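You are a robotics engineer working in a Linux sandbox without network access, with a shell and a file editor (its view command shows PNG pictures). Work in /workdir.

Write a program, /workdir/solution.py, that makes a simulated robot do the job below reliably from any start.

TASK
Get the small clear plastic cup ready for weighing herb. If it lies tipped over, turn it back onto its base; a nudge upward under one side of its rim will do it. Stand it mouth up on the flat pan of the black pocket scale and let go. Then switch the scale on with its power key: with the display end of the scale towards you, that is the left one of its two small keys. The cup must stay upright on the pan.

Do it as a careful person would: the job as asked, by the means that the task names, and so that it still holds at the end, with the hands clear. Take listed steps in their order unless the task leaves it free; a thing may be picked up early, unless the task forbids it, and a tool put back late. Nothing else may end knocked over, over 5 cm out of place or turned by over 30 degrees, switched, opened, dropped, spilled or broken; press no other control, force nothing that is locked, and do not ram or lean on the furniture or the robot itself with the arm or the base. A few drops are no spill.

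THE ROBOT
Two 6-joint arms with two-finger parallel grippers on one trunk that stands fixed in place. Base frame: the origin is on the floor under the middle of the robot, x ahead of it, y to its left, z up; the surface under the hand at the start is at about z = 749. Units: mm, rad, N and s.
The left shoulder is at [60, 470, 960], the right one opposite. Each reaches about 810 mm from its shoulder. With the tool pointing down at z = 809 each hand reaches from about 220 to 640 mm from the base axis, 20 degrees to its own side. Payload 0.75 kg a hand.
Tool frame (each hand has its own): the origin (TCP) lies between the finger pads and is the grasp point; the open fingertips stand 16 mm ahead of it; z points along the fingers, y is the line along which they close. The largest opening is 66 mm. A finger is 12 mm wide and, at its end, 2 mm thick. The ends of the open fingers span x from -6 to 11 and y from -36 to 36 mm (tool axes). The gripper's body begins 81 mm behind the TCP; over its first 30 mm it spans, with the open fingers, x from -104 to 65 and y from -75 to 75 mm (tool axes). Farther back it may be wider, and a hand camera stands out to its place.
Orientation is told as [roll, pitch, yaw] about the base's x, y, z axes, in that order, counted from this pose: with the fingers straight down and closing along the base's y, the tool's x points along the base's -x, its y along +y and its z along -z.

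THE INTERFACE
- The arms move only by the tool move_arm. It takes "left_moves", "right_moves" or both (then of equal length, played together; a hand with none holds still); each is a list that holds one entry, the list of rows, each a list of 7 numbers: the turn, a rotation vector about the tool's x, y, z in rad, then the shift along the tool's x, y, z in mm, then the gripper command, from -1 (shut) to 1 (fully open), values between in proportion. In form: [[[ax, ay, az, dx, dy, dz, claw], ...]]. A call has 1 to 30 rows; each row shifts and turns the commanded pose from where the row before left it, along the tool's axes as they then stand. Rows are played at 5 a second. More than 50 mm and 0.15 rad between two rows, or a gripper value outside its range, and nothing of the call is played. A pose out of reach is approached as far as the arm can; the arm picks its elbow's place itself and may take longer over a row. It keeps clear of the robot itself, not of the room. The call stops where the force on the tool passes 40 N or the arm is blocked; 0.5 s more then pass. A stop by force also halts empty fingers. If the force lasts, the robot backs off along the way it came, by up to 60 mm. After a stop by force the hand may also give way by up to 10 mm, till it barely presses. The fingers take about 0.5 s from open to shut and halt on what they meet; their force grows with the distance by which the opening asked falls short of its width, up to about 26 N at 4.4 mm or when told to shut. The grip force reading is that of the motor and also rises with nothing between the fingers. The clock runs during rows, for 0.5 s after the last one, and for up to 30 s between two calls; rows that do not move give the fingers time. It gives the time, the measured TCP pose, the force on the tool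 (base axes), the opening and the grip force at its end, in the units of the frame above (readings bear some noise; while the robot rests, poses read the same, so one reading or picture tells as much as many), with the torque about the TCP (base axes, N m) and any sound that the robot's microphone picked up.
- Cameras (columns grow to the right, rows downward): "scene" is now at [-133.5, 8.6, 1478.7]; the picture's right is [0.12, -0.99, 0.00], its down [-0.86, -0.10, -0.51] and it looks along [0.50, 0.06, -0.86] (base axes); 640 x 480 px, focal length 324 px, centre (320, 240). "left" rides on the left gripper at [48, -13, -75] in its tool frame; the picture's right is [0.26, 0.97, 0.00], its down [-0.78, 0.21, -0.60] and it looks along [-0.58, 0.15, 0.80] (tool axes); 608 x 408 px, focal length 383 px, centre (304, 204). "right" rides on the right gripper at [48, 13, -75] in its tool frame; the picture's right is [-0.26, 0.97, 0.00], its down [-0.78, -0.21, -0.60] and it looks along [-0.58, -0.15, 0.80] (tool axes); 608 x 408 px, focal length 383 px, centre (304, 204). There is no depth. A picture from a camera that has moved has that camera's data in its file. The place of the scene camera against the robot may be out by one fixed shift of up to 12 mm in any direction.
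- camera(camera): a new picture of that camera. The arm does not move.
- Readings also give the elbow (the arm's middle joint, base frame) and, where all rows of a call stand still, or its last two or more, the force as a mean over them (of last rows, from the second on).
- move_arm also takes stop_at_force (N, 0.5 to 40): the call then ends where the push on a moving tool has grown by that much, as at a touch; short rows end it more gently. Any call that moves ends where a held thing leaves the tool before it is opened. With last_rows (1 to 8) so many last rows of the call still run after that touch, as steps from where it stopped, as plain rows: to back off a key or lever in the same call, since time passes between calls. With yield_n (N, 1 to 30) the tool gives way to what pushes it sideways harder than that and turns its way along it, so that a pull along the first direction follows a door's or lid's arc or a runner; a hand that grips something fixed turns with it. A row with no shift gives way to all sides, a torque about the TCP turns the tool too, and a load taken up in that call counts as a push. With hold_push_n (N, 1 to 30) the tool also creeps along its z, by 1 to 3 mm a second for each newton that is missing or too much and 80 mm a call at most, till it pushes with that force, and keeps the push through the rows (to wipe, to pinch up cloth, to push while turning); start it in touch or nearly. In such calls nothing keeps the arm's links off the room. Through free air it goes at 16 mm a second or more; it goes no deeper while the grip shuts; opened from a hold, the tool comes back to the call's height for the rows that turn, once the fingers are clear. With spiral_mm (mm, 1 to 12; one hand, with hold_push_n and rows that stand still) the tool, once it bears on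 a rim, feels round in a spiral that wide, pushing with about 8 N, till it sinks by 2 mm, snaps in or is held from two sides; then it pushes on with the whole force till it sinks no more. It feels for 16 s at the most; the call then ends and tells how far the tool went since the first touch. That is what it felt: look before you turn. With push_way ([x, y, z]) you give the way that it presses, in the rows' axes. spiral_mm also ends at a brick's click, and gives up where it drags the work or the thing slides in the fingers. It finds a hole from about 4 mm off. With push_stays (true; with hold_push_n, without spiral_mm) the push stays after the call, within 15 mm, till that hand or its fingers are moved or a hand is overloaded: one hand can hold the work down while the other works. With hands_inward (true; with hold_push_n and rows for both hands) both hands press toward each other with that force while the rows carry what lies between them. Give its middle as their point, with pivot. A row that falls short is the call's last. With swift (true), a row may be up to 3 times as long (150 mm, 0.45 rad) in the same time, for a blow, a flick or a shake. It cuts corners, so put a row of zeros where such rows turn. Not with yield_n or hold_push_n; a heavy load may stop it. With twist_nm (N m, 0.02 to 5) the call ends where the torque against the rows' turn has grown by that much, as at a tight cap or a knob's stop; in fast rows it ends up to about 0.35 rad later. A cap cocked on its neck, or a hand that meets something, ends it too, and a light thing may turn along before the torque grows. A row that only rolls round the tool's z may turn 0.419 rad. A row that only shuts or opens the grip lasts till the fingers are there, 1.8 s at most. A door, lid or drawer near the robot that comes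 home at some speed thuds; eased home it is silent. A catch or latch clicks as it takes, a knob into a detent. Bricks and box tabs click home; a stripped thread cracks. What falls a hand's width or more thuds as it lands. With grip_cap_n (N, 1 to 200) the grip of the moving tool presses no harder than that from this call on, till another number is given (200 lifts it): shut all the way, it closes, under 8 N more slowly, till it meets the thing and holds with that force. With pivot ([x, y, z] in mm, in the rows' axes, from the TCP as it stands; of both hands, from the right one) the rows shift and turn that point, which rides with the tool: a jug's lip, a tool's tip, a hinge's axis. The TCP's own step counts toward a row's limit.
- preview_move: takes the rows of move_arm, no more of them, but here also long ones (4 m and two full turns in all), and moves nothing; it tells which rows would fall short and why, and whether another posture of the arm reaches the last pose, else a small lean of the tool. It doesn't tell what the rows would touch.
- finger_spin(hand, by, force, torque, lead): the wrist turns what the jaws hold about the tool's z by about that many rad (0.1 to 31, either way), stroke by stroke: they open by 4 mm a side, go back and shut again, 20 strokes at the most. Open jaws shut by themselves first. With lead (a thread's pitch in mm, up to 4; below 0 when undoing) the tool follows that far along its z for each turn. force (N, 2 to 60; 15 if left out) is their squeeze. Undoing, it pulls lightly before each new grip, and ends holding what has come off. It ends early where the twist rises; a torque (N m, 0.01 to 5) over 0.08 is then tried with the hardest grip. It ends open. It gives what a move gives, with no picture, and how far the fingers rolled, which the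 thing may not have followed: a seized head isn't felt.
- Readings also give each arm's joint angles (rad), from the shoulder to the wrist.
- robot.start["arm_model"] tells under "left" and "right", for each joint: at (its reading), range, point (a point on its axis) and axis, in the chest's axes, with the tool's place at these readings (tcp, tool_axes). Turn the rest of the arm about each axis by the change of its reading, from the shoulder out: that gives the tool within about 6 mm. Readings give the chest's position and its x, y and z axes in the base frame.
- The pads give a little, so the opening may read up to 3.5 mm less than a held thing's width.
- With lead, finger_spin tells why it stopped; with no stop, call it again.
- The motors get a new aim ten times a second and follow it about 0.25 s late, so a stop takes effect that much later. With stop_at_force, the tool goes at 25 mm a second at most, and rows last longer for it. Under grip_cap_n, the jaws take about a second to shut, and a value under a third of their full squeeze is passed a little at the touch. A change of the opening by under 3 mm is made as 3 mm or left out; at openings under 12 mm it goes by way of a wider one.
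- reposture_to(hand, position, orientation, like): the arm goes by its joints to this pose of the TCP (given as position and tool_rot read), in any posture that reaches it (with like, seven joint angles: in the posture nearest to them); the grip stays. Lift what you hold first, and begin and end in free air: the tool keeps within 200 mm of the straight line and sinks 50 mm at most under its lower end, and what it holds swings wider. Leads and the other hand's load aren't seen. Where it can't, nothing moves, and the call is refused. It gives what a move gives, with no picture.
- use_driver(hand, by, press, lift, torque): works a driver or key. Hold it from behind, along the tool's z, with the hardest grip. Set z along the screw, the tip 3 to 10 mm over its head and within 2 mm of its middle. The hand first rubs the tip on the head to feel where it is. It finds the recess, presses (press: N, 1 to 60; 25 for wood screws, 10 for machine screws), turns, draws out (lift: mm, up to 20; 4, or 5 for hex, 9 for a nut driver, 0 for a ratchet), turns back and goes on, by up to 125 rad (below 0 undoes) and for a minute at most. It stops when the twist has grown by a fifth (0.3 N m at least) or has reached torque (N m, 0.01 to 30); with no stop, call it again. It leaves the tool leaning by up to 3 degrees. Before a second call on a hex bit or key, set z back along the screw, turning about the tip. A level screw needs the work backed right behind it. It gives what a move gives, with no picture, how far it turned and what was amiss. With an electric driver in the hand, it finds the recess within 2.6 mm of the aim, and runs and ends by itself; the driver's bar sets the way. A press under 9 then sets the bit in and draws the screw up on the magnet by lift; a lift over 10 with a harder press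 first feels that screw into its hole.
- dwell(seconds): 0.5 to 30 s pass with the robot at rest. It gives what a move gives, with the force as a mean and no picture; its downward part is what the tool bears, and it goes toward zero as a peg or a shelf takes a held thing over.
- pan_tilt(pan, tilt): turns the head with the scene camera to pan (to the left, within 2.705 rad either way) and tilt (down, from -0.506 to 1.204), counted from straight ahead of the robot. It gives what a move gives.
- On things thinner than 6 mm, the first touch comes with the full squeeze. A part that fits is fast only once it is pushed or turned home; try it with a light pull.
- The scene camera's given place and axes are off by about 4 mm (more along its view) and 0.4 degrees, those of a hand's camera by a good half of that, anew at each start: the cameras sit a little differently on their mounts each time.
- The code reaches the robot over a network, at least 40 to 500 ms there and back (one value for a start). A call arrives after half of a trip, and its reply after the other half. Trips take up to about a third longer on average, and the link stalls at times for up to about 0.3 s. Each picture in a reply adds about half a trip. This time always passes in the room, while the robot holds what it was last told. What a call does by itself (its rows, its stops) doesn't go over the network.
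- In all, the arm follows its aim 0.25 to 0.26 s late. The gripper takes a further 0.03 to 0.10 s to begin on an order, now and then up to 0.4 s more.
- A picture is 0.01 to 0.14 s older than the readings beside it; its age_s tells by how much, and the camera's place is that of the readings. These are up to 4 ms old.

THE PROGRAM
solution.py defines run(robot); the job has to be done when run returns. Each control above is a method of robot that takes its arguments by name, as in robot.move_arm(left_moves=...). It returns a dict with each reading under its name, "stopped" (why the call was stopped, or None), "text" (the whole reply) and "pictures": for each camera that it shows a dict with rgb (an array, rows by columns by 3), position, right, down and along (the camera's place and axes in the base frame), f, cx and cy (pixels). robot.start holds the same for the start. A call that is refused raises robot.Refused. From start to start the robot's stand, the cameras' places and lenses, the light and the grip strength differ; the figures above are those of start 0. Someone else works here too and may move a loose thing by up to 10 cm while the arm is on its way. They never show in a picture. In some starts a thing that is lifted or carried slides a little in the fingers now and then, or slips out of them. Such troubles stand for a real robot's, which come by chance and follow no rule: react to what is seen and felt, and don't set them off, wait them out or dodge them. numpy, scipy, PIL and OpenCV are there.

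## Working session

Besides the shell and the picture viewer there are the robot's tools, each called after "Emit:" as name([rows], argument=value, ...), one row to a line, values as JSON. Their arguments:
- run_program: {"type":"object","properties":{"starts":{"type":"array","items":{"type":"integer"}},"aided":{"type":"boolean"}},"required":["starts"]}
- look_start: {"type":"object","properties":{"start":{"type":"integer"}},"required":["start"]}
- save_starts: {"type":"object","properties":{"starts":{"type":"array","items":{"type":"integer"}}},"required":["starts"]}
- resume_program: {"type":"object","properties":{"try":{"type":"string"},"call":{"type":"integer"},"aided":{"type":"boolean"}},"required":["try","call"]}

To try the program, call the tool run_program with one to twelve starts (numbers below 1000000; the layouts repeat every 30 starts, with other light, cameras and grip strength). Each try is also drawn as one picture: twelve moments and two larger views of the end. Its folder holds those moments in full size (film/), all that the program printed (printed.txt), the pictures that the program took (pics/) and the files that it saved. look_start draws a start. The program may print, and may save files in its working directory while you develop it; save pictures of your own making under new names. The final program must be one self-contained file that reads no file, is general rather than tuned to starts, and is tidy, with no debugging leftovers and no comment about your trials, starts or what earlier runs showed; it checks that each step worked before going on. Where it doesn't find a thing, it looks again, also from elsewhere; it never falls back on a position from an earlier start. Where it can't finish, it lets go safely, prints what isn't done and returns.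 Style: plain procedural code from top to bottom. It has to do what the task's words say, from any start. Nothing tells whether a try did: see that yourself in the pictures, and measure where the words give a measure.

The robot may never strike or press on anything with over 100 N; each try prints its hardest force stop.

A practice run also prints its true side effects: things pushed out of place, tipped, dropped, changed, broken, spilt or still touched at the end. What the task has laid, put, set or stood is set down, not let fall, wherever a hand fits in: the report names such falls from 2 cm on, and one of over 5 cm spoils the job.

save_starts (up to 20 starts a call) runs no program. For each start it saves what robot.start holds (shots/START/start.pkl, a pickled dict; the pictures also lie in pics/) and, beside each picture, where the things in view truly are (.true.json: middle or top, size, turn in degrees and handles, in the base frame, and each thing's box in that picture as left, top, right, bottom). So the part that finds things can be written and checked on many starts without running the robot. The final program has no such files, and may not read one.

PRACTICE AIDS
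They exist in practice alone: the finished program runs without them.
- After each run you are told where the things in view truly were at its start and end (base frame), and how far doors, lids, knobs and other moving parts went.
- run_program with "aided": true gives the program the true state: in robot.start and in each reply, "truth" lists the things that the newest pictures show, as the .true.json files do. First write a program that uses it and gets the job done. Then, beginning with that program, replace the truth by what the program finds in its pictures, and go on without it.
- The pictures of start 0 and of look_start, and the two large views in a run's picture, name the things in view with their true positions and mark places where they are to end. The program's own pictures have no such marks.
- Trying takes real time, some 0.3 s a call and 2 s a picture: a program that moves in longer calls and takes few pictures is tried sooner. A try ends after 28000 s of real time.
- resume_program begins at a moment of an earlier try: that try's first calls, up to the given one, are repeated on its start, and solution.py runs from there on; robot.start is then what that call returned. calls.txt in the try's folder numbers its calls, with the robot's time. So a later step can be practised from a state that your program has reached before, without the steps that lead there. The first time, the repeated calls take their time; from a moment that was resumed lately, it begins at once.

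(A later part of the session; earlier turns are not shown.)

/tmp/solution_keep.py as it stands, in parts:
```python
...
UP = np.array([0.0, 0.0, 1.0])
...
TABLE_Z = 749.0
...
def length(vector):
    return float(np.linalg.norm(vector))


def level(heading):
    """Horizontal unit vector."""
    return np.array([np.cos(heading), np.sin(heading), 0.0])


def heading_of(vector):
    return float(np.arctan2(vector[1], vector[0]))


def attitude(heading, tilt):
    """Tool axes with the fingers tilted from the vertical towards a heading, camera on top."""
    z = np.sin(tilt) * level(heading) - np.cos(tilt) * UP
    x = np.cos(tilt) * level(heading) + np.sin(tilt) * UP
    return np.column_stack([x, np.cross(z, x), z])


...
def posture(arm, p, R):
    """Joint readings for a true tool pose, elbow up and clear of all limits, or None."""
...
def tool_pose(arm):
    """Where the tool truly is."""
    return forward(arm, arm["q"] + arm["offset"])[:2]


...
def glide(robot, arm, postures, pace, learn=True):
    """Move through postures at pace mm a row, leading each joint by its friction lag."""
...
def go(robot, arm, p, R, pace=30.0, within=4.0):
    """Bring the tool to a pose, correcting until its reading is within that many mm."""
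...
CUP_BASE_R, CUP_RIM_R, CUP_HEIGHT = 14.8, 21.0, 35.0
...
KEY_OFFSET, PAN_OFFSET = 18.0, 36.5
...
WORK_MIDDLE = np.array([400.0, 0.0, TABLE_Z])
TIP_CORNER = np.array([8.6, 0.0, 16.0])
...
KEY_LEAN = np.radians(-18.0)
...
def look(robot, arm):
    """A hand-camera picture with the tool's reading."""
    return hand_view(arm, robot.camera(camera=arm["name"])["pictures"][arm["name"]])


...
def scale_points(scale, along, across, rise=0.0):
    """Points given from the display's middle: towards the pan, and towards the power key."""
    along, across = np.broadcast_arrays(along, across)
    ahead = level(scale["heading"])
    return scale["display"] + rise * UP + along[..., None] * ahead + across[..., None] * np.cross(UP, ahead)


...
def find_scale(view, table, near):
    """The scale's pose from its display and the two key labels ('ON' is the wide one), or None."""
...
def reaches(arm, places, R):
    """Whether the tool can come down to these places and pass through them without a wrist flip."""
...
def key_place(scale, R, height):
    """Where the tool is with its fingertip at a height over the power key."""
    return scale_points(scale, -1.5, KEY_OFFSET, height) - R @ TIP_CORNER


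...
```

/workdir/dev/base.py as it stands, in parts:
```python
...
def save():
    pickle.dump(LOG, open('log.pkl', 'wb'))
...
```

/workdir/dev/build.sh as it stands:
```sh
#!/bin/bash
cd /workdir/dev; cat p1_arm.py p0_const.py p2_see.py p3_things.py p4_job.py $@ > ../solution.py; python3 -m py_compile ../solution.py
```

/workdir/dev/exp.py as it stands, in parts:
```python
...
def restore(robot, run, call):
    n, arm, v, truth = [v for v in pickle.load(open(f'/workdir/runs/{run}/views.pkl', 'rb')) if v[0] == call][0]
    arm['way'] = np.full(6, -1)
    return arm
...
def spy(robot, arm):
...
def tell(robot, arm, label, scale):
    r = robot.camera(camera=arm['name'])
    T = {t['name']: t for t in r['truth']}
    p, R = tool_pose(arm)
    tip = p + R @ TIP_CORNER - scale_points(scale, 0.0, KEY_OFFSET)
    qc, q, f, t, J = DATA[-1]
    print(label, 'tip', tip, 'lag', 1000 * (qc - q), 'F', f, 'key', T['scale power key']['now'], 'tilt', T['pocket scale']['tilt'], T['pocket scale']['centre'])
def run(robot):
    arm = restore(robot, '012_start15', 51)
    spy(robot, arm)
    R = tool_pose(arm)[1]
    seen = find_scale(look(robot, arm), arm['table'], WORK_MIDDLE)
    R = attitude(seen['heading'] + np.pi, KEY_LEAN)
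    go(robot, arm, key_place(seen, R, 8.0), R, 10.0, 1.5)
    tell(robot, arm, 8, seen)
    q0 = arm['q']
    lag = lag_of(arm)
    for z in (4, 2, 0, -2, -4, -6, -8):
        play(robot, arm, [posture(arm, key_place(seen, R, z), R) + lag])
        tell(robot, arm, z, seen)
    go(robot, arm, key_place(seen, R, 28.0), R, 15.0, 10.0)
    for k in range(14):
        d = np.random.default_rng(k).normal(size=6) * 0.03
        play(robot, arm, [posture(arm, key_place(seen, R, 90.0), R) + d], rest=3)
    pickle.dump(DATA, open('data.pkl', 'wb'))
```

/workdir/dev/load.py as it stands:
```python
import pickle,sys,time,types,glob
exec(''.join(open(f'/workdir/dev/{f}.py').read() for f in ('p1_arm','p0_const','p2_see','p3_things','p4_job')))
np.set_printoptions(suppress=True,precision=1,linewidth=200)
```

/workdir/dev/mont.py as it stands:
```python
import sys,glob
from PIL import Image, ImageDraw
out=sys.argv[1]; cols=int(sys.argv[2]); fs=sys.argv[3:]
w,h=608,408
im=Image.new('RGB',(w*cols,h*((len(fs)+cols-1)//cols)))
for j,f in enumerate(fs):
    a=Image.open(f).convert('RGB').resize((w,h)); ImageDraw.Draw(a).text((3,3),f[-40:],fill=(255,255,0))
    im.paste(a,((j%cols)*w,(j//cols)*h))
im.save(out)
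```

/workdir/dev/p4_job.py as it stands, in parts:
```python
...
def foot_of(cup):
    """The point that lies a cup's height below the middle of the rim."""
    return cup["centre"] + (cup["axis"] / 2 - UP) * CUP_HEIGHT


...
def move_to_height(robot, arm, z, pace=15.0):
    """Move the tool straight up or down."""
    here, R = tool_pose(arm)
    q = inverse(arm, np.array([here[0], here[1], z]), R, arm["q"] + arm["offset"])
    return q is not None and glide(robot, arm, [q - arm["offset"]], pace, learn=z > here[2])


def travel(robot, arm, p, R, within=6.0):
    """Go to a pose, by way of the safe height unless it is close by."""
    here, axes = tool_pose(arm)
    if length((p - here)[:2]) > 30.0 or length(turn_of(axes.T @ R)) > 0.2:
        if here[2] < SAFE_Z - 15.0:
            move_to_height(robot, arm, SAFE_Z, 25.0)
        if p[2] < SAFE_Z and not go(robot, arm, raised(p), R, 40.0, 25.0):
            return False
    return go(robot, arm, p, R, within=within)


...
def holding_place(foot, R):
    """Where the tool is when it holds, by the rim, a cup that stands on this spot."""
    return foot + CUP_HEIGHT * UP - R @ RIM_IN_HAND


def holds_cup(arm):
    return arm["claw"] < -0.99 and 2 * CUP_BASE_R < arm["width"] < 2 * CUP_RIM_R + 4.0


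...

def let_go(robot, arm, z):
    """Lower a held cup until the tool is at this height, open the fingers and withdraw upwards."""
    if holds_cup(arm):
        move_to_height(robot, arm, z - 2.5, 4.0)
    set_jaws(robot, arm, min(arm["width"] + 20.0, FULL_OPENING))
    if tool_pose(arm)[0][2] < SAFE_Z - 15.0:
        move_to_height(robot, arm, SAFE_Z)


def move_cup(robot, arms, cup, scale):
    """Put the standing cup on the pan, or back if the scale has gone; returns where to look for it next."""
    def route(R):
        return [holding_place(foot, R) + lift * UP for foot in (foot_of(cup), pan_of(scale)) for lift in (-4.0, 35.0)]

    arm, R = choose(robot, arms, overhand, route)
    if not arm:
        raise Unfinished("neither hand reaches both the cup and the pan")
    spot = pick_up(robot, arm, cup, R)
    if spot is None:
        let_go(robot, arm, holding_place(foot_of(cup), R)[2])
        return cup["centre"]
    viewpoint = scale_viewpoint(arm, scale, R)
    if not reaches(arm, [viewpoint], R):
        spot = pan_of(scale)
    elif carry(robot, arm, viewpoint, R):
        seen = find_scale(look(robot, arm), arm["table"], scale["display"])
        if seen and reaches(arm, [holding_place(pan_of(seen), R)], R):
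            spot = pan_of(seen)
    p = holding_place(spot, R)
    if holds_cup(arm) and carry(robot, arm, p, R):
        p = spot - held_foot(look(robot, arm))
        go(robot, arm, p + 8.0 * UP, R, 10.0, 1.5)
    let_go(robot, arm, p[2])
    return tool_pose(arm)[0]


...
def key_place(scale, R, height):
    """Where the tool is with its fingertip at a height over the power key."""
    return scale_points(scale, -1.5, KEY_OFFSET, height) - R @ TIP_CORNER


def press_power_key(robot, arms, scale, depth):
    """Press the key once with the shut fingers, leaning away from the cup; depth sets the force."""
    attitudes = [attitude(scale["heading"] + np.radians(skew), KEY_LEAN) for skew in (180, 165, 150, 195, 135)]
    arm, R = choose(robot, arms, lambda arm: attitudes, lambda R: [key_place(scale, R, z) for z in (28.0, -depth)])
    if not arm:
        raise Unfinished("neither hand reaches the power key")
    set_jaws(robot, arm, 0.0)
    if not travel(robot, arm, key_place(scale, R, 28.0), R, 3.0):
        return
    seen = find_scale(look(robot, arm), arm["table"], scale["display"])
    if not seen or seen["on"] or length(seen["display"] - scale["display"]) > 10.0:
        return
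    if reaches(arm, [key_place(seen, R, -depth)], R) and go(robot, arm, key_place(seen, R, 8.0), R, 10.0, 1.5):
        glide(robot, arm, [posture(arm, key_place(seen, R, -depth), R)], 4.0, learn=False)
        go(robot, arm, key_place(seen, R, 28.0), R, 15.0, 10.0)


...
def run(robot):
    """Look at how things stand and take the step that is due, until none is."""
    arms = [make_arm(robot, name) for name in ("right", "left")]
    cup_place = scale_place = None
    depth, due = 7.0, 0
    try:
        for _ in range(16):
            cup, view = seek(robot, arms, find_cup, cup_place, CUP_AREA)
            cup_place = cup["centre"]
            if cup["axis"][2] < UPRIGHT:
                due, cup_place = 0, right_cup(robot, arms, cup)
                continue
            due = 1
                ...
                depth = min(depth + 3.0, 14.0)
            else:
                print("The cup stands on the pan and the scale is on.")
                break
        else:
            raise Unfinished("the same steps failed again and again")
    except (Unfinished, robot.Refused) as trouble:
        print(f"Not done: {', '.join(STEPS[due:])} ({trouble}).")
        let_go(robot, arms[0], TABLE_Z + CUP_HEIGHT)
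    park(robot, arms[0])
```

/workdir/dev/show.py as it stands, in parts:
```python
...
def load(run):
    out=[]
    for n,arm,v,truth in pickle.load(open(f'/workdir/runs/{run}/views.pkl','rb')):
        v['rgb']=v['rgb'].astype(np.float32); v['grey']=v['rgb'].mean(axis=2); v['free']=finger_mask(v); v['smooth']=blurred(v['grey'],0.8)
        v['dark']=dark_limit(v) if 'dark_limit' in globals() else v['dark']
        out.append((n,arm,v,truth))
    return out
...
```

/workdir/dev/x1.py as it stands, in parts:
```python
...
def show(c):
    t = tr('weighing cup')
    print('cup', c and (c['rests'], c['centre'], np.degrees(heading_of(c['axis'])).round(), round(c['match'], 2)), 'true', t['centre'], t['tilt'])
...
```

```bash
cd /workdir && cat > /tmp/k.py <<'E'
import pickle,numpy as np
np.set_printoptions(suppress=True,precision=2,linewidth=200)
D=pickle.load(open('/workdir/runs/017_start15/data.pkl','rb'))
lag=np.array([d[0]-d[1] for d in D]); tau=np.array([d[4][:3].T@d[2]/1000+d[4][3:].T@d[3] for d in D])
for l,t in zip(lag,tau): print(1000*l, t)
for j in range(6):
    a,b=np.polyfit(lag[:,j],tau[:,j],1); print(j,round(a,1),round(b,2),'zero at',round(-b/a*1000,1),'res',np.std(tau[:,j]-a*lag[:,j]-b).round(3))
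print(D[3][4][:3])
E
python3 /tmp/k.py
```

```text
[-0.03  9.02  9.34  0.45 -9.91  1.24] [ 0.26 -2.66 -1.58 -0.24 -0.04 -0.01]
[  0.19 -23.    -2.88   3.34 -10.15  -3.55] [-0.54  3.91  4.4   0.31  1.83 -0.07]
[ -0.1  -24.09  14.87   5.73  -9.72 -10.51] [ 0.88 -0.55 -4.65 -0.39 -3.03 -0.06]
[ -0.09 -24.27  11.6    5.17  -8.57 -13.64] [ 0.56 -0.33 -4.7  -0.18 -2.98  0.11]
[  0.15 -17.48  11.     1.13  -8.37   1.11] [ 0.87 -1.32 -4.71 -0.38 -2.56 -0.03]
[  0.48 -12.58   9.21  -0.85  -7.11   3.59] [ 0.39 -1.65 -4.3  -0.4  -2.12 -0.01]
[-0.5  -7.89  7.58 -0.2  -7.65  2.97] [ 0.75 -1.32 -3.58 -0.17 -1.76  0.01]
[ 0.27 -3.77  6.76 -3.29 -7.45  7.65] [ 0.56 -1.63 -2.39 -0.12 -0.88  0.01]
[ 0.84 -0.82  7.73 -3.07 -8.63  8.09] [-0.23 -1.52 -0.92 -0.13  0.13  0.03]
[ 0.58  3.18  7.13 -2.3  -7.34  7.25] [-0.12 -1.66 -0.8  -0.05  0.23  0.06]
[ 0.77  7.13  6.55 -2.38 -7.19  7.41] [-0.05 -2.14 -0.42  0.01  0.61  0.06]
[  2.6  -33.87  -5.49   1.82   3.49   0.82] [-0.01  4.49  2.6   0.35  0.07 -0.02]
[  4.36 -35.91  -1.65   6.6   -1.54  -7.9 ] [-0.16  4.98  3.47  0.41  0.4  -0.01]
[ 3.39 -7.38  2.52  1.94 -6.18  1.26] [-1.21  2.46  5.3   0.46  2.7   0.02]
[ -0.05 -36.16  -1.43  -5.77  -5.48   8.13] [-0.01  4.44  3.07  0.69  0.22  0.03]
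[  3.86 -32.76   4.72   7.21  -0.52  -7.7 ] [ 0.94  0.3  -5.31 -0.43 -3.77 -0.06]
[-2.26  6.5  10.67  5.91 -6.65 -2.02] [ 0.6  -3.45 -2.95 -0.37 -0.62 -0.1 ]
[ -4.08 -28.98  -8.44   3.67   0.16   0.84] [0.14 4.52 3.85 0.71 0.78 0.02]
[ 3.61  2.85 -0.86  3.92 -5.9  -1.13] [-1.22  0.97  4.34  0.24  3.02  0.05]
[ -1.85 -40.92  22.53  -4.19 -17.09  -2.01] [ 1.29 -0.27 -5.72 -0.14 -3.91  0.12]
[ -3.18 -37.02   2.89   3.6  -15.55  -1.61] [ 0.2   3.14  0.67  0.27 -0.4   0.03]
[ 1.9   8.55 -4.38  7.8  -1.17 -0.43] [-1.3   0.79  5.3   0.09  3.47 -0.06]
[ -0.96 -20.52  15.29  -4.3  -11.35   7.36] [ 0.67 -0.84 -4.13 -0.17 -2.55  0.05]
[ 3.86  8.08 13.68 -1.38 -8.43 -0.76] [-0.26 -2.75 -2.35 -0.27 -0.64  0.11]
[ 1.59 -1.12 -1.15  5.24 -3.47 -7.17] [-1.    1.49  3.88  0.01  2.06 -0.06]
[  4.09 -32.09   4.53  -1.95  -9.37   4.91] [ 0.84  1.86 -1.69  0.23 -1.89  0.02]
0 -121.3 0.2 zero at 1.7 res 0.65
1 -98.3 -0.99 zero at -10.0 res 1.9
2 -433.2 1.86 zero at 4.3 res 1.889
3 -1.0 0.01 zero at 14.6 res 0.329
4 171.7 0.75 zero at -4.4 res 1.863
5 2.3 0.01 zero at -4.3 res 0.055
[[-386.2  -102.15 -216.38 -125.35  -74.62    0.04]
 [ 348.5  -138.26 -292.87   55.93 -183.95   -0.04]
 [   0.   -517.71 -279.75  -41.37  -22.76    0.01]]
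```

```bash
cd /workdir && python3 - <<'E'
s=open('dev/exp.py').read()
s=s[:s.index('def run(robot):')]+'''
def run(robot):
    here = np.array(robot.start['right_position'])
    best = min([(length(tool_pose(dict(v[1], offset=np.zeros(6)))[0] - here), r, v[0]) for r in RUNS for v in pickle.load(open(f'/workdir/runs/{r}/views.pkl', 'rb'))])
    print(best)
    arm = restore(robot, *best[1:])
    spy(robot, arm)
    seen = find_scale(look(robot, arm), arm['table'], WORK_MIDDLE)
    for skew, across, depth, slant in TESTS:
        R = attitude(seen['heading'] + np.radians(skew), KEY_LEAN)
        if not reaches(arm, [key_place(seen, R, 28.0), key_place(seen, R, -5)], R):
            print('no reach', skew); continue
        go(robot, arm, key_place(seen, R, 28.0), R, 15.0, 3.0)
        seen = find_scale(look(robot, arm), arm['table'], WORK_MIDDLE) or seen
        side = np.cross(UP, level(seen['heading']))
        d = (across - KEY_OFFSET) * side
        go(robot, arm, key_place(seen, R, 8.0) + d, R, 10.0, 1.5)
        p, RR = tool_pose(arm)
        before = p + RR @ TIP_CORNER - scale_points(seen, 0.0, KEY_OFFSET)
        touch = posture(arm, key_place(seen, R, 0.0) + d, R)
        push = posture(arm, key_place(seen, R, -depth) + d - slant * depth * side, R)
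        push[3:] = touch[3:]
        glide(robot, arm, [touch, push], 4.0, learn=False)
        tell(robot, arm, f'{skew} {across} {depth} {slant} on={seen["on"]} {before}', seen)
        go(robot, arm, key_place(seen, R, 28.0), R, 15.0, 10.0)
RUNS = ['012_start15', '012_start20', '012_start16', '012_start13', '012_start10']
TESTS = [(180, a, 7, 0.0) for a in (18, 17, 16, 15, 14, 13, 19, 20, 21)] + [(180, 17, d, 0.0) for d in (0, 2, 4, 10, 14)] + [(165, 17, 7, 0), (150, 17, 7, 0)]
'''
s=s.replace("'lag', 1000 * (qc - q), 'F', f, ","")
open('dev/exp.py','w').write(s)
E
dev/build.sh exp.py
```

```text
(no output)
```

Emit:
resume_program(try="012_start15", call=51, aided=true)

```text
start 15: the program ran to its end; ended at 194 s after 113 calls; force stops 0; side effects: none; picture: runs/018_start15/film.png
truly, at the start (base frame, mm): weighing cup middle [413.0, 15.0, 767.0], turned -158.0 degrees; scale pan top [443.0, -100.0, 763.0], turned -90.0 degrees; scale power key middle [406.0, -82.0, 761.0], slid to -0.0 (shut 0.0, open 1.0); dial middle [400.0, 110.0, 797.0], turned to -0.0 degrees (shut 0.0, open 355.0); kitchen timer middle [400.0, 110.0, 766.0], turned -90.0 degrees; scale tare key middle [406.0, -118.0, 761.0], slid to -0.0 (shut 0.0, open 1.0); pocket scale middle [430.0, -100.0, 756.0], turned -90.0 degrees; tea bag middle [560.0, 245.0, 753.0]; spare plastic liner sheet middle [615.0, 71.0, 749.0], its own corners [[505.0, 156.0, 749.0], [505.0, -14.0, 749.0], [725.0, -13.0, 750.0], [725.0, 156.0, 749.0]], 100% lying open; wooden pestle middle [663.0, -323.0, 766.0], turned 16.0 degrees; tea bag middle [650.0, 235.0, 753.0]
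truly, at the end (base frame, mm): weighing cup middle [446.0, -101.0, 781.0], turned -114.0 degrees; scale power key middle [406.0, -82.0, 761.0], slid to -0.0 (shut 0.0, open 1.0); scale tare key middle [406.0, -118.0, 761.0], slid to -0.0 (shut 0.0, open 1.0); pocket scale middle [430.0, -100.0, 756.0], turned -91.0 degrees; dial middle [400.0, 110.0, 797.0], turned to -0.0 degrees (shut 0.0, open 355.0); kitchen timer middle [400.0, 110.0, 766.0], turned -90.0 degrees; spare plastic liner sheet middle [615.0, 71.0, 749.0], its own corners [[505.0, 156.0, 749.0], [505.0, -14.0, 749.0], [725.0, -13.0, 750.0], [725.0, 156.0, 749.0]], 100% lying open; wooden pestle middle [663.0, -323.0, 766.0], turned 16.0 degrees; tea bag middle [560.0, 245.0, 753.0]; sponge middle [565.0, 455.0, 765.0]; tea bag middle [650.0, 235.0, 753.0]; cardboard box middle [843.0, -114.0, 799.0], turned -94.0 degrees
truly, parts that move: scale power key slides from 0 (shut) to 1 (open) mm: -0 at the start, -0 to 1 on the way, -0 at the end; dial turns from 0 (shut) to 355 (open) degrees: -0 at the start, -0 to -0 on the way, -0 at the end; scale tare key slides from 0 (shut) to 1 (open) mm: -0 at the start, -0 to -0 on the way, -0 at the end
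(0.30005990873936084, '012_start15', 51)
180 18 7 0.0 on=False [-1.6 -0.6  6.3] tip [-2.  -0.7 -1.3] key 1.0 tilt 0 [430.0, -100.0, 756.0]
180 17 7 0.0 on=True [-1.8 -0.9  7.1] tip [-0.9 -1.2 -1.4] key 1.0 tilt 0 [430.0, -100.0, 756.0]
180 16 7 0.0 on=False [-1.1 -2.2  8.1] tip [-2.1 -4.1 -1.6] key -0.0 tilt 0 [430.0, -100.0, 756.0]
180 15 7 0.0 on=True [-0.4 -3.4  8.9] tip [-1.6 -4.4 -1.9] key -0.0 tilt 0 [430.0, -100.0, 756.0]
180 14 7 0.0 on=False [-2.2 -3.7  7.4] tip [-1.  -3.3 -1.2] key 1.0 tilt 0 [430.0, -100.0, 756.0]
180 13 7 0.0 on=True [-2.1 -4.9  9. ] tip [-1.3 -4.9 -1.7] key -0.0 tilt 0 [430.0, -99.0, 756.0]
180 19 7 0.0 on=True [-1.7  1.2  8. ] tip [-1.6  1.2 -1.1] key 1.0 tilt 1 [430.0, -98.0, 756.0]
180 20 7 0.0 on=False [-1.5  2.7  7.7] tip [-0.6  1.9 -1.2] key 1.0 tilt 1 [430.0, -99.0, 756.0]
180 21 7 0.0 on=True [-1.8  4.2  8. ] tip [-1.7  4.4 -1. ] key 1.0 tilt 7 [431.0, -98.0, 759.0]
180 17 0 0.0 on=False [-0.7 -1.4  7.5] tip [-1.1 -1.   0.4] key -0.0 tilt 0 [431.0, -99.0, 756.0]
180 17 2 0.0 on=False [-1.1 -0.5  8.2] tip [-1.4 -1.9 -0.5] key 0.8 tilt 0 [431.0, -99.0, 756.0]
180 17 4 0.0 on=True [-1.2 -0.9  7.7] tip [-1.4 -0.8 -1.1] key 1.0 tilt 0 [430.0, -99.0, 756.0]
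180 17 10 0.0 on=False [-1.1 -2.3  7.2] tip [-0.9 -2.4 -1.3] key 1.0 tilt 0 [430.0, -99.0, 756.0]
180 17 14 0.0 on=True [-1.5 -0.9  8.5] tip [-1.1 -1.3 -1. ] key 1.0 tilt 0 [430.0, -100.0, 756.0]
165 17 7 0 on=False [-1.8 -1.7  7. ] tip [-1.4 -1.  -1. ] key 1.0 tilt 0 [430.0, -99.0, 756.0]
150 17 7 0 on=True [-1.6 -0.   8.2] tip [-2.4 -1.5 -1.4] key 1.0 tilt 0 [430.0, -100.0, 756.0]
```

```bash
cd /workdir && python3 - <<'E'
exec(open('/workdir/dev/show.py').read().split("if __name__")[0])
for run in ('012_start15','012_start20'):
    for n,arm,v,t in pickle.load(open(f'/workdir/runs/{run}/views.pkl','rb')):
        if n>55: print(run,n,arm['name'],v['p'],round(np.degrees(heading_of(v['R'][:,0]))),t['kitchen timer']['centre'],t.get('dial',{}).get('now'), 'mount', v['p']+v['R']@[-104,0,-81])
E
python3 dev/mont.py /tmp/m.png 2 runs/012_start15/film/08_104s.png runs/012_start15/film/09_119s.png; python3 -c "
from PIL import Image
a=Image.open('/workdir/runs/012_start15/film/09_119s.png');print(a.size)
b=Image.open('/workdir/runs/012_start15/film/08_104s.png')
c=Image.open('/workdir/runs/012_start15/film/03_33s.png')
W=Image.new('RGB',(1800,600))
for i,im in enumerate((b,a,c)): W.paste(im.crop((260,170,410,320)).resize((600,600),Image.LANCZOS).point(lambda v:int(255*(v/255)**0.6)),(600*i,0))
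W.save('/tmp/m.png')"
```

```text
012_start15 58 right [ 445.2 -134.2  872.2] 85 [400.0, 110.0, 766.0] -0.0 mount [ 432.9 -265.3  878.3]
012_start15 61 right [451.2 -57.  877.3] 85 [400.0, 110.0, 766.0] -0.0 mount [ 439.9 -188.1  884.3]
012_start15 64 left [381.2 -10.3 920.9] -85 [400.0, 110.0, 766.0] -0.0 mount [369.4 120.8 927.2]
012_start15 66 left [418.4  42.1 878.5] -100 [400.0, 110.0, 766.0] -0.0 mount [440.2 168.8 907.7]
012_start15 68 left [340.6  39.4 865.4] -75 [400.0, 110.0, 766.0] -0.0 mount [306.7 165.4 884.1]
012_start15 70 left [407.9 -41.8 873.4] -78 [400.0, 110.0, 766.0] -0.0 mount [380.3  87.1 875.3]
012_start15 74 left [452.2  25.7 836.6] -93 [400.0, 110.0, 766.0] -0.0 mount [458.3 157.2 842.8]
012_start15 80 left [447.5  -1.7 867.9] -85 [400.0, 110.0, 766.0] -0.0 mount [436.4 129.5 874.9]
012_start15 82 left [408.2 -55.9 868.8] -85 [400.0, 110.0, 766.0] -0.0 mount [395.4  75.1 875. ]
012_start15 86 left [448.9 -42.9 815.5] -85 [400.0, 110.0, 766.0] -0.0 mount [438.1  88.3 822.7]
012_start15 97 left [468.5 -35.3 802.1] -85 [398.0, 112.0, 766.0] 0.3 mount [457.3  95.8 810.5]
012_start15 99 left [447.  -91.1 804.4] -84 [398.0, 112.0, 766.0] 0.3 mount [434.8  40.  811.6]
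012_start15 107 left [442.6 -49.  868.3] -85 [398.0, 112.0, 766.0] 0.3 mount [430.9  82.1 875.4]
012_start20 56 right [ 442.3 -128.1  870.5] 85 [400.0, 110.0, 766.0] -0.0 mount [ 431.4 -259.3  877.2]
012_start20 59 right [451.1 -54.7 881.5] 85 [400.0, 110.0, 766.0] -0.0 mount [ 439.9 -185.9  888.2]
012_start20 62 left [380.   -7.4 918.8] -85 [400.0, 110.0, 766.0] -0.0 mount [368.4 123.7 925.5]
012_start20 64 left [420.   43.7 878.5] -100 [400.0, 110.0, 766.0] -0.0 mount [441.9 170.4 907.7]
012_start20 66 left [338.7  41.8 863.4] -75 [400.0, 110.0, 766.0] -0.0 mount [305.6 167.9 883.3]
012_start20 68 left [411.2 -39.3 873.3] -78 [400.0, 110.0, 766.0] -0.0 mount [383.8  89.6 876.1]
012_start20 72 left [443.7  26.3 836.6] -89 [400.0, 110.0, 766.0] -0.0 mount [440.6 157.9 843.9]
012_start20 79 left [453.8  -4.7 868.7] -85 [400.0, 110.0, 766.0] 0.1 mount [442.  126.4 875.2]
012_start20 83 left [457.3 -43.2 818.4] -85 [400.0, 110.0, 766.0] 0.1 mount [445.4  87.9 825.7]
012_start20 91 left [478.7 -33.  806.8] -85 [399.0, 111.0, 766.0] 0.0 mount [467.5  98.1 814.4]
012_start20 93 left [457.2 -85.7 808. ] -85 [399.0, 111.0, 766.0] 0.0 mount [445.3  45.4 814.7]
012_start20 102 left [454.7 -44.6 871.2] -85 [399.0, 111.0, 766.0] 0.0 mount [443.9  86.7 877.4]
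(640, 400)
```

View /tmp/m.png

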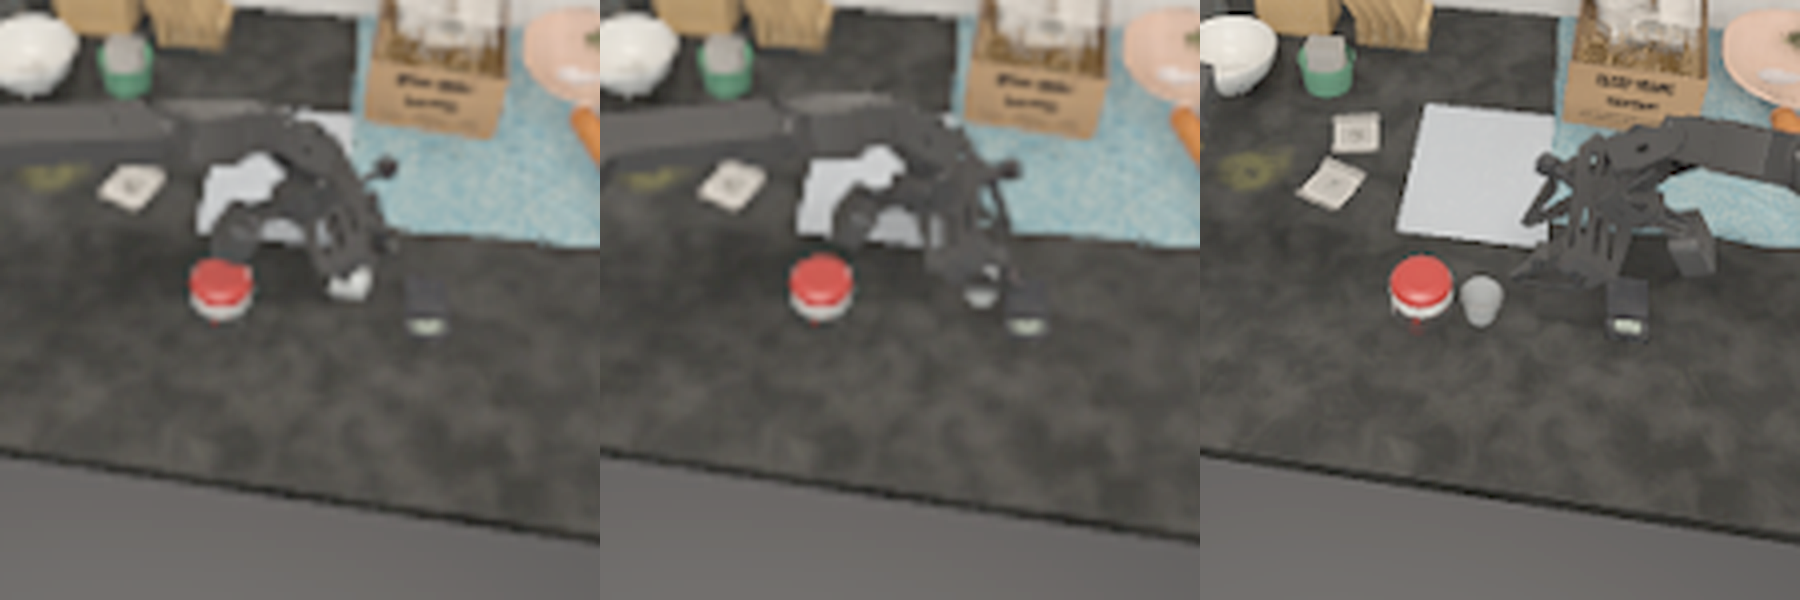

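```bash
cd /workdir && for d in runs/00[6-9]_* runs/01[0-2]_*; do [ -f $d/log.txt ] && echo "$(basename $d) $(grep -m1 '  cup' $d/log.txt | sed 's/.*true//') $(grep -m1 '  scale' $d/log.txt | sed 's/.*true//') $(grep -c MOVED $d/log.txt)"; done
```

```text
008_start2  ([363.0, 14.0, 767.0], 80, -158.0)  ([380.0, -100.0, 756.0], 0, -90.0) 0
008_start3  ([413.0, 14.0, 767.0], 80, -158.0)  ([430.0, -100.0, 756.0], 0, -90.0) 0
008_start4  ([363.0, 64.0, 767.0], 80, -158.0)  ([380.0, -50.0, 756.0], 0, -90.0) 0
008_start5  ([463.0, 64.0, 767.0], 80, -158.0)  ([480.0, -50.0, 756.0], 0, -90.0) 0
008_start6  ([363.0, 14.0, 767.0], 80, -158.0)  ([380.0, -100.0, 756.0], 0, -90.0) 0
008_start7  ([413.0, 14.0, 767.0], 80, -158.0)  ([430.0, -100.0, 756.0], 0, -90.0) 0
009_start3  ([413.0, 14.0, 767.0], 80, -158.0)  ([430.0, -100.0, 756.0], 0, -90.0) 0
009_start7  ([413.0, 14.0, 767.0], 80, -158.0)  ([430.0, -100.0, 756.0], 0, -90.0) 0
009_start8  ([363.0, 64.0, 767.0], 80, -158.0)  ([380.0, -50.0, 756.0], 0, -90.0) 0
010_start3   0
011_start3   0
012_start10  ([363.0, 14.0, 767.0], 80, -158.0)  ([380.0, -100.0, 756.0], 0, -90.0) 0
012_start11  ([413.0, 14.0, 767.0], 80, -158.0)  ([430.0, -100.0, 756.0], 0, -90.0) 0
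012_start12  ([363.0, 64.0, 767.0], 80, -158.0)  ([380.0, -50.0, 756.0], 0, -90.0) 0
012_start13  ([463.0, 64.0, 767.0], 80, -158.0)  ([480.0, -50.0, 756.0], 0, -90.0) 0
012_start14  ([363.0, 14.0, 767.0], 80, -158.0)  ([380.0, -100.0, 756.0], 0, -90.0) 0
012_start15  ([413.0, 15.0, 767.0], 80, -158.0)  ([430.0, -100.0, 756.0], 0, -90.0) 0
012_start16  ([363.0, 65.0, 767.0], 80, -158.0)  ([380.0, -50.0, 756.0], 0, -90.0) 0
012_start17  ([463.0, 64.0, 767.0], 80, -158.0)  ([480.0, -50.0, 756.0], 0, -90.0) 0
012_start18  ([363.0, 14.0, 767.0], 80, -158.0)  ([380.0, -100.0, 756.0], 0, -90.0) 0
012_start19  ([413.0, 15.0, 767.0], 80, -158.0)  ([430.0, -100.0, 756.0], 0, -90.0) 0
012_start20  ([413.0, 14.0, 767.0], 80, -158.0)  ([430.0, -100.0, 756.0], 0, -90.0) 0
012_start9  ([463.0, 64.0, 767.0], 80, -158.0)  ([480.0, -50.0, 756.0], 0, -90.0) 0
```

```bash
cd /workdir && python3 - <<'E'
s=open('dev/p4_job.py').read()
s=s.replace('''def travel(robot, arm, p, R, within=6.0):''','''def bear_down(robot, arm, p, R, depth):
    """Lower the tool to a place and lean on by depth, with the wrist still so that it drags nothing sideways."""
    touch, push = posture(arm, p, R), posture(arm, p - depth * UP, R)
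    if touch is not None and push is not None:
        glide(robot, arm, [touch, np.r_[push[:3], touch[3:]]], 4.0, learn=False)


def travel(robot, arm, p, R, within=6.0):''')
s=s.replace('''def let_go(robot, arm, z):
    """Lower a held cup until the tool is at this height, open the fingers and withdraw upwards."""
    if holds_cup(arm):
        move_to_height(robot, arm, z - 2.5, 4.0)
''','''def let_go(robot, arm, p, R):
    """Set a held cup down with the tool at this pose, open the fingers and withdraw upwards."""
    if holds_cup(arm):
        bear_down(robot, arm, p, R, 2.5)
''')
s=s.replace("let_go(robot, arm, holding_place(foot_of(cup), R)[2])","let_go(robot, arm, holding_place(foot_of(cup), R), R)")
s=s.replace("let_go(robot, arm, p[2])","let_go(robot, arm, p, R)")
s=s.replace('''        let_go(robot, arms[0], TABLE_Z + CUP_HEIGHT)
''','''        here, R = tool_pose(arms[0])
        let_go(robot, arms[0], np.array([here[0], here[1], TABLE_Z + CUP_HEIGHT]), R)
''')
s=s.replace("scale_points(scale, -1.5, KEY_OFFSET, height)","scale_points(scale, -1.0, KEY_OFFSET - 1.0, height)")
s=s.replace("(180, 165, 150, 195, 135)","(170, 180, 160, 150, 195, 135)")
s=s.replace('''        glide(robot, arm, [posture(arm, key_place(seen, R, -depth), R)], 4.0, learn=False)
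''','''        bear_down(robot, arm, key_place(seen, R, 0.0), R, depth)
''')
s=s.replace("depth, due = 7.0, 0","depth, due = 6.0, 0")
open('dev/p4_job.py','w').write(s)
E
dev/build.sh dbg.py
```

```text
(no output)
```

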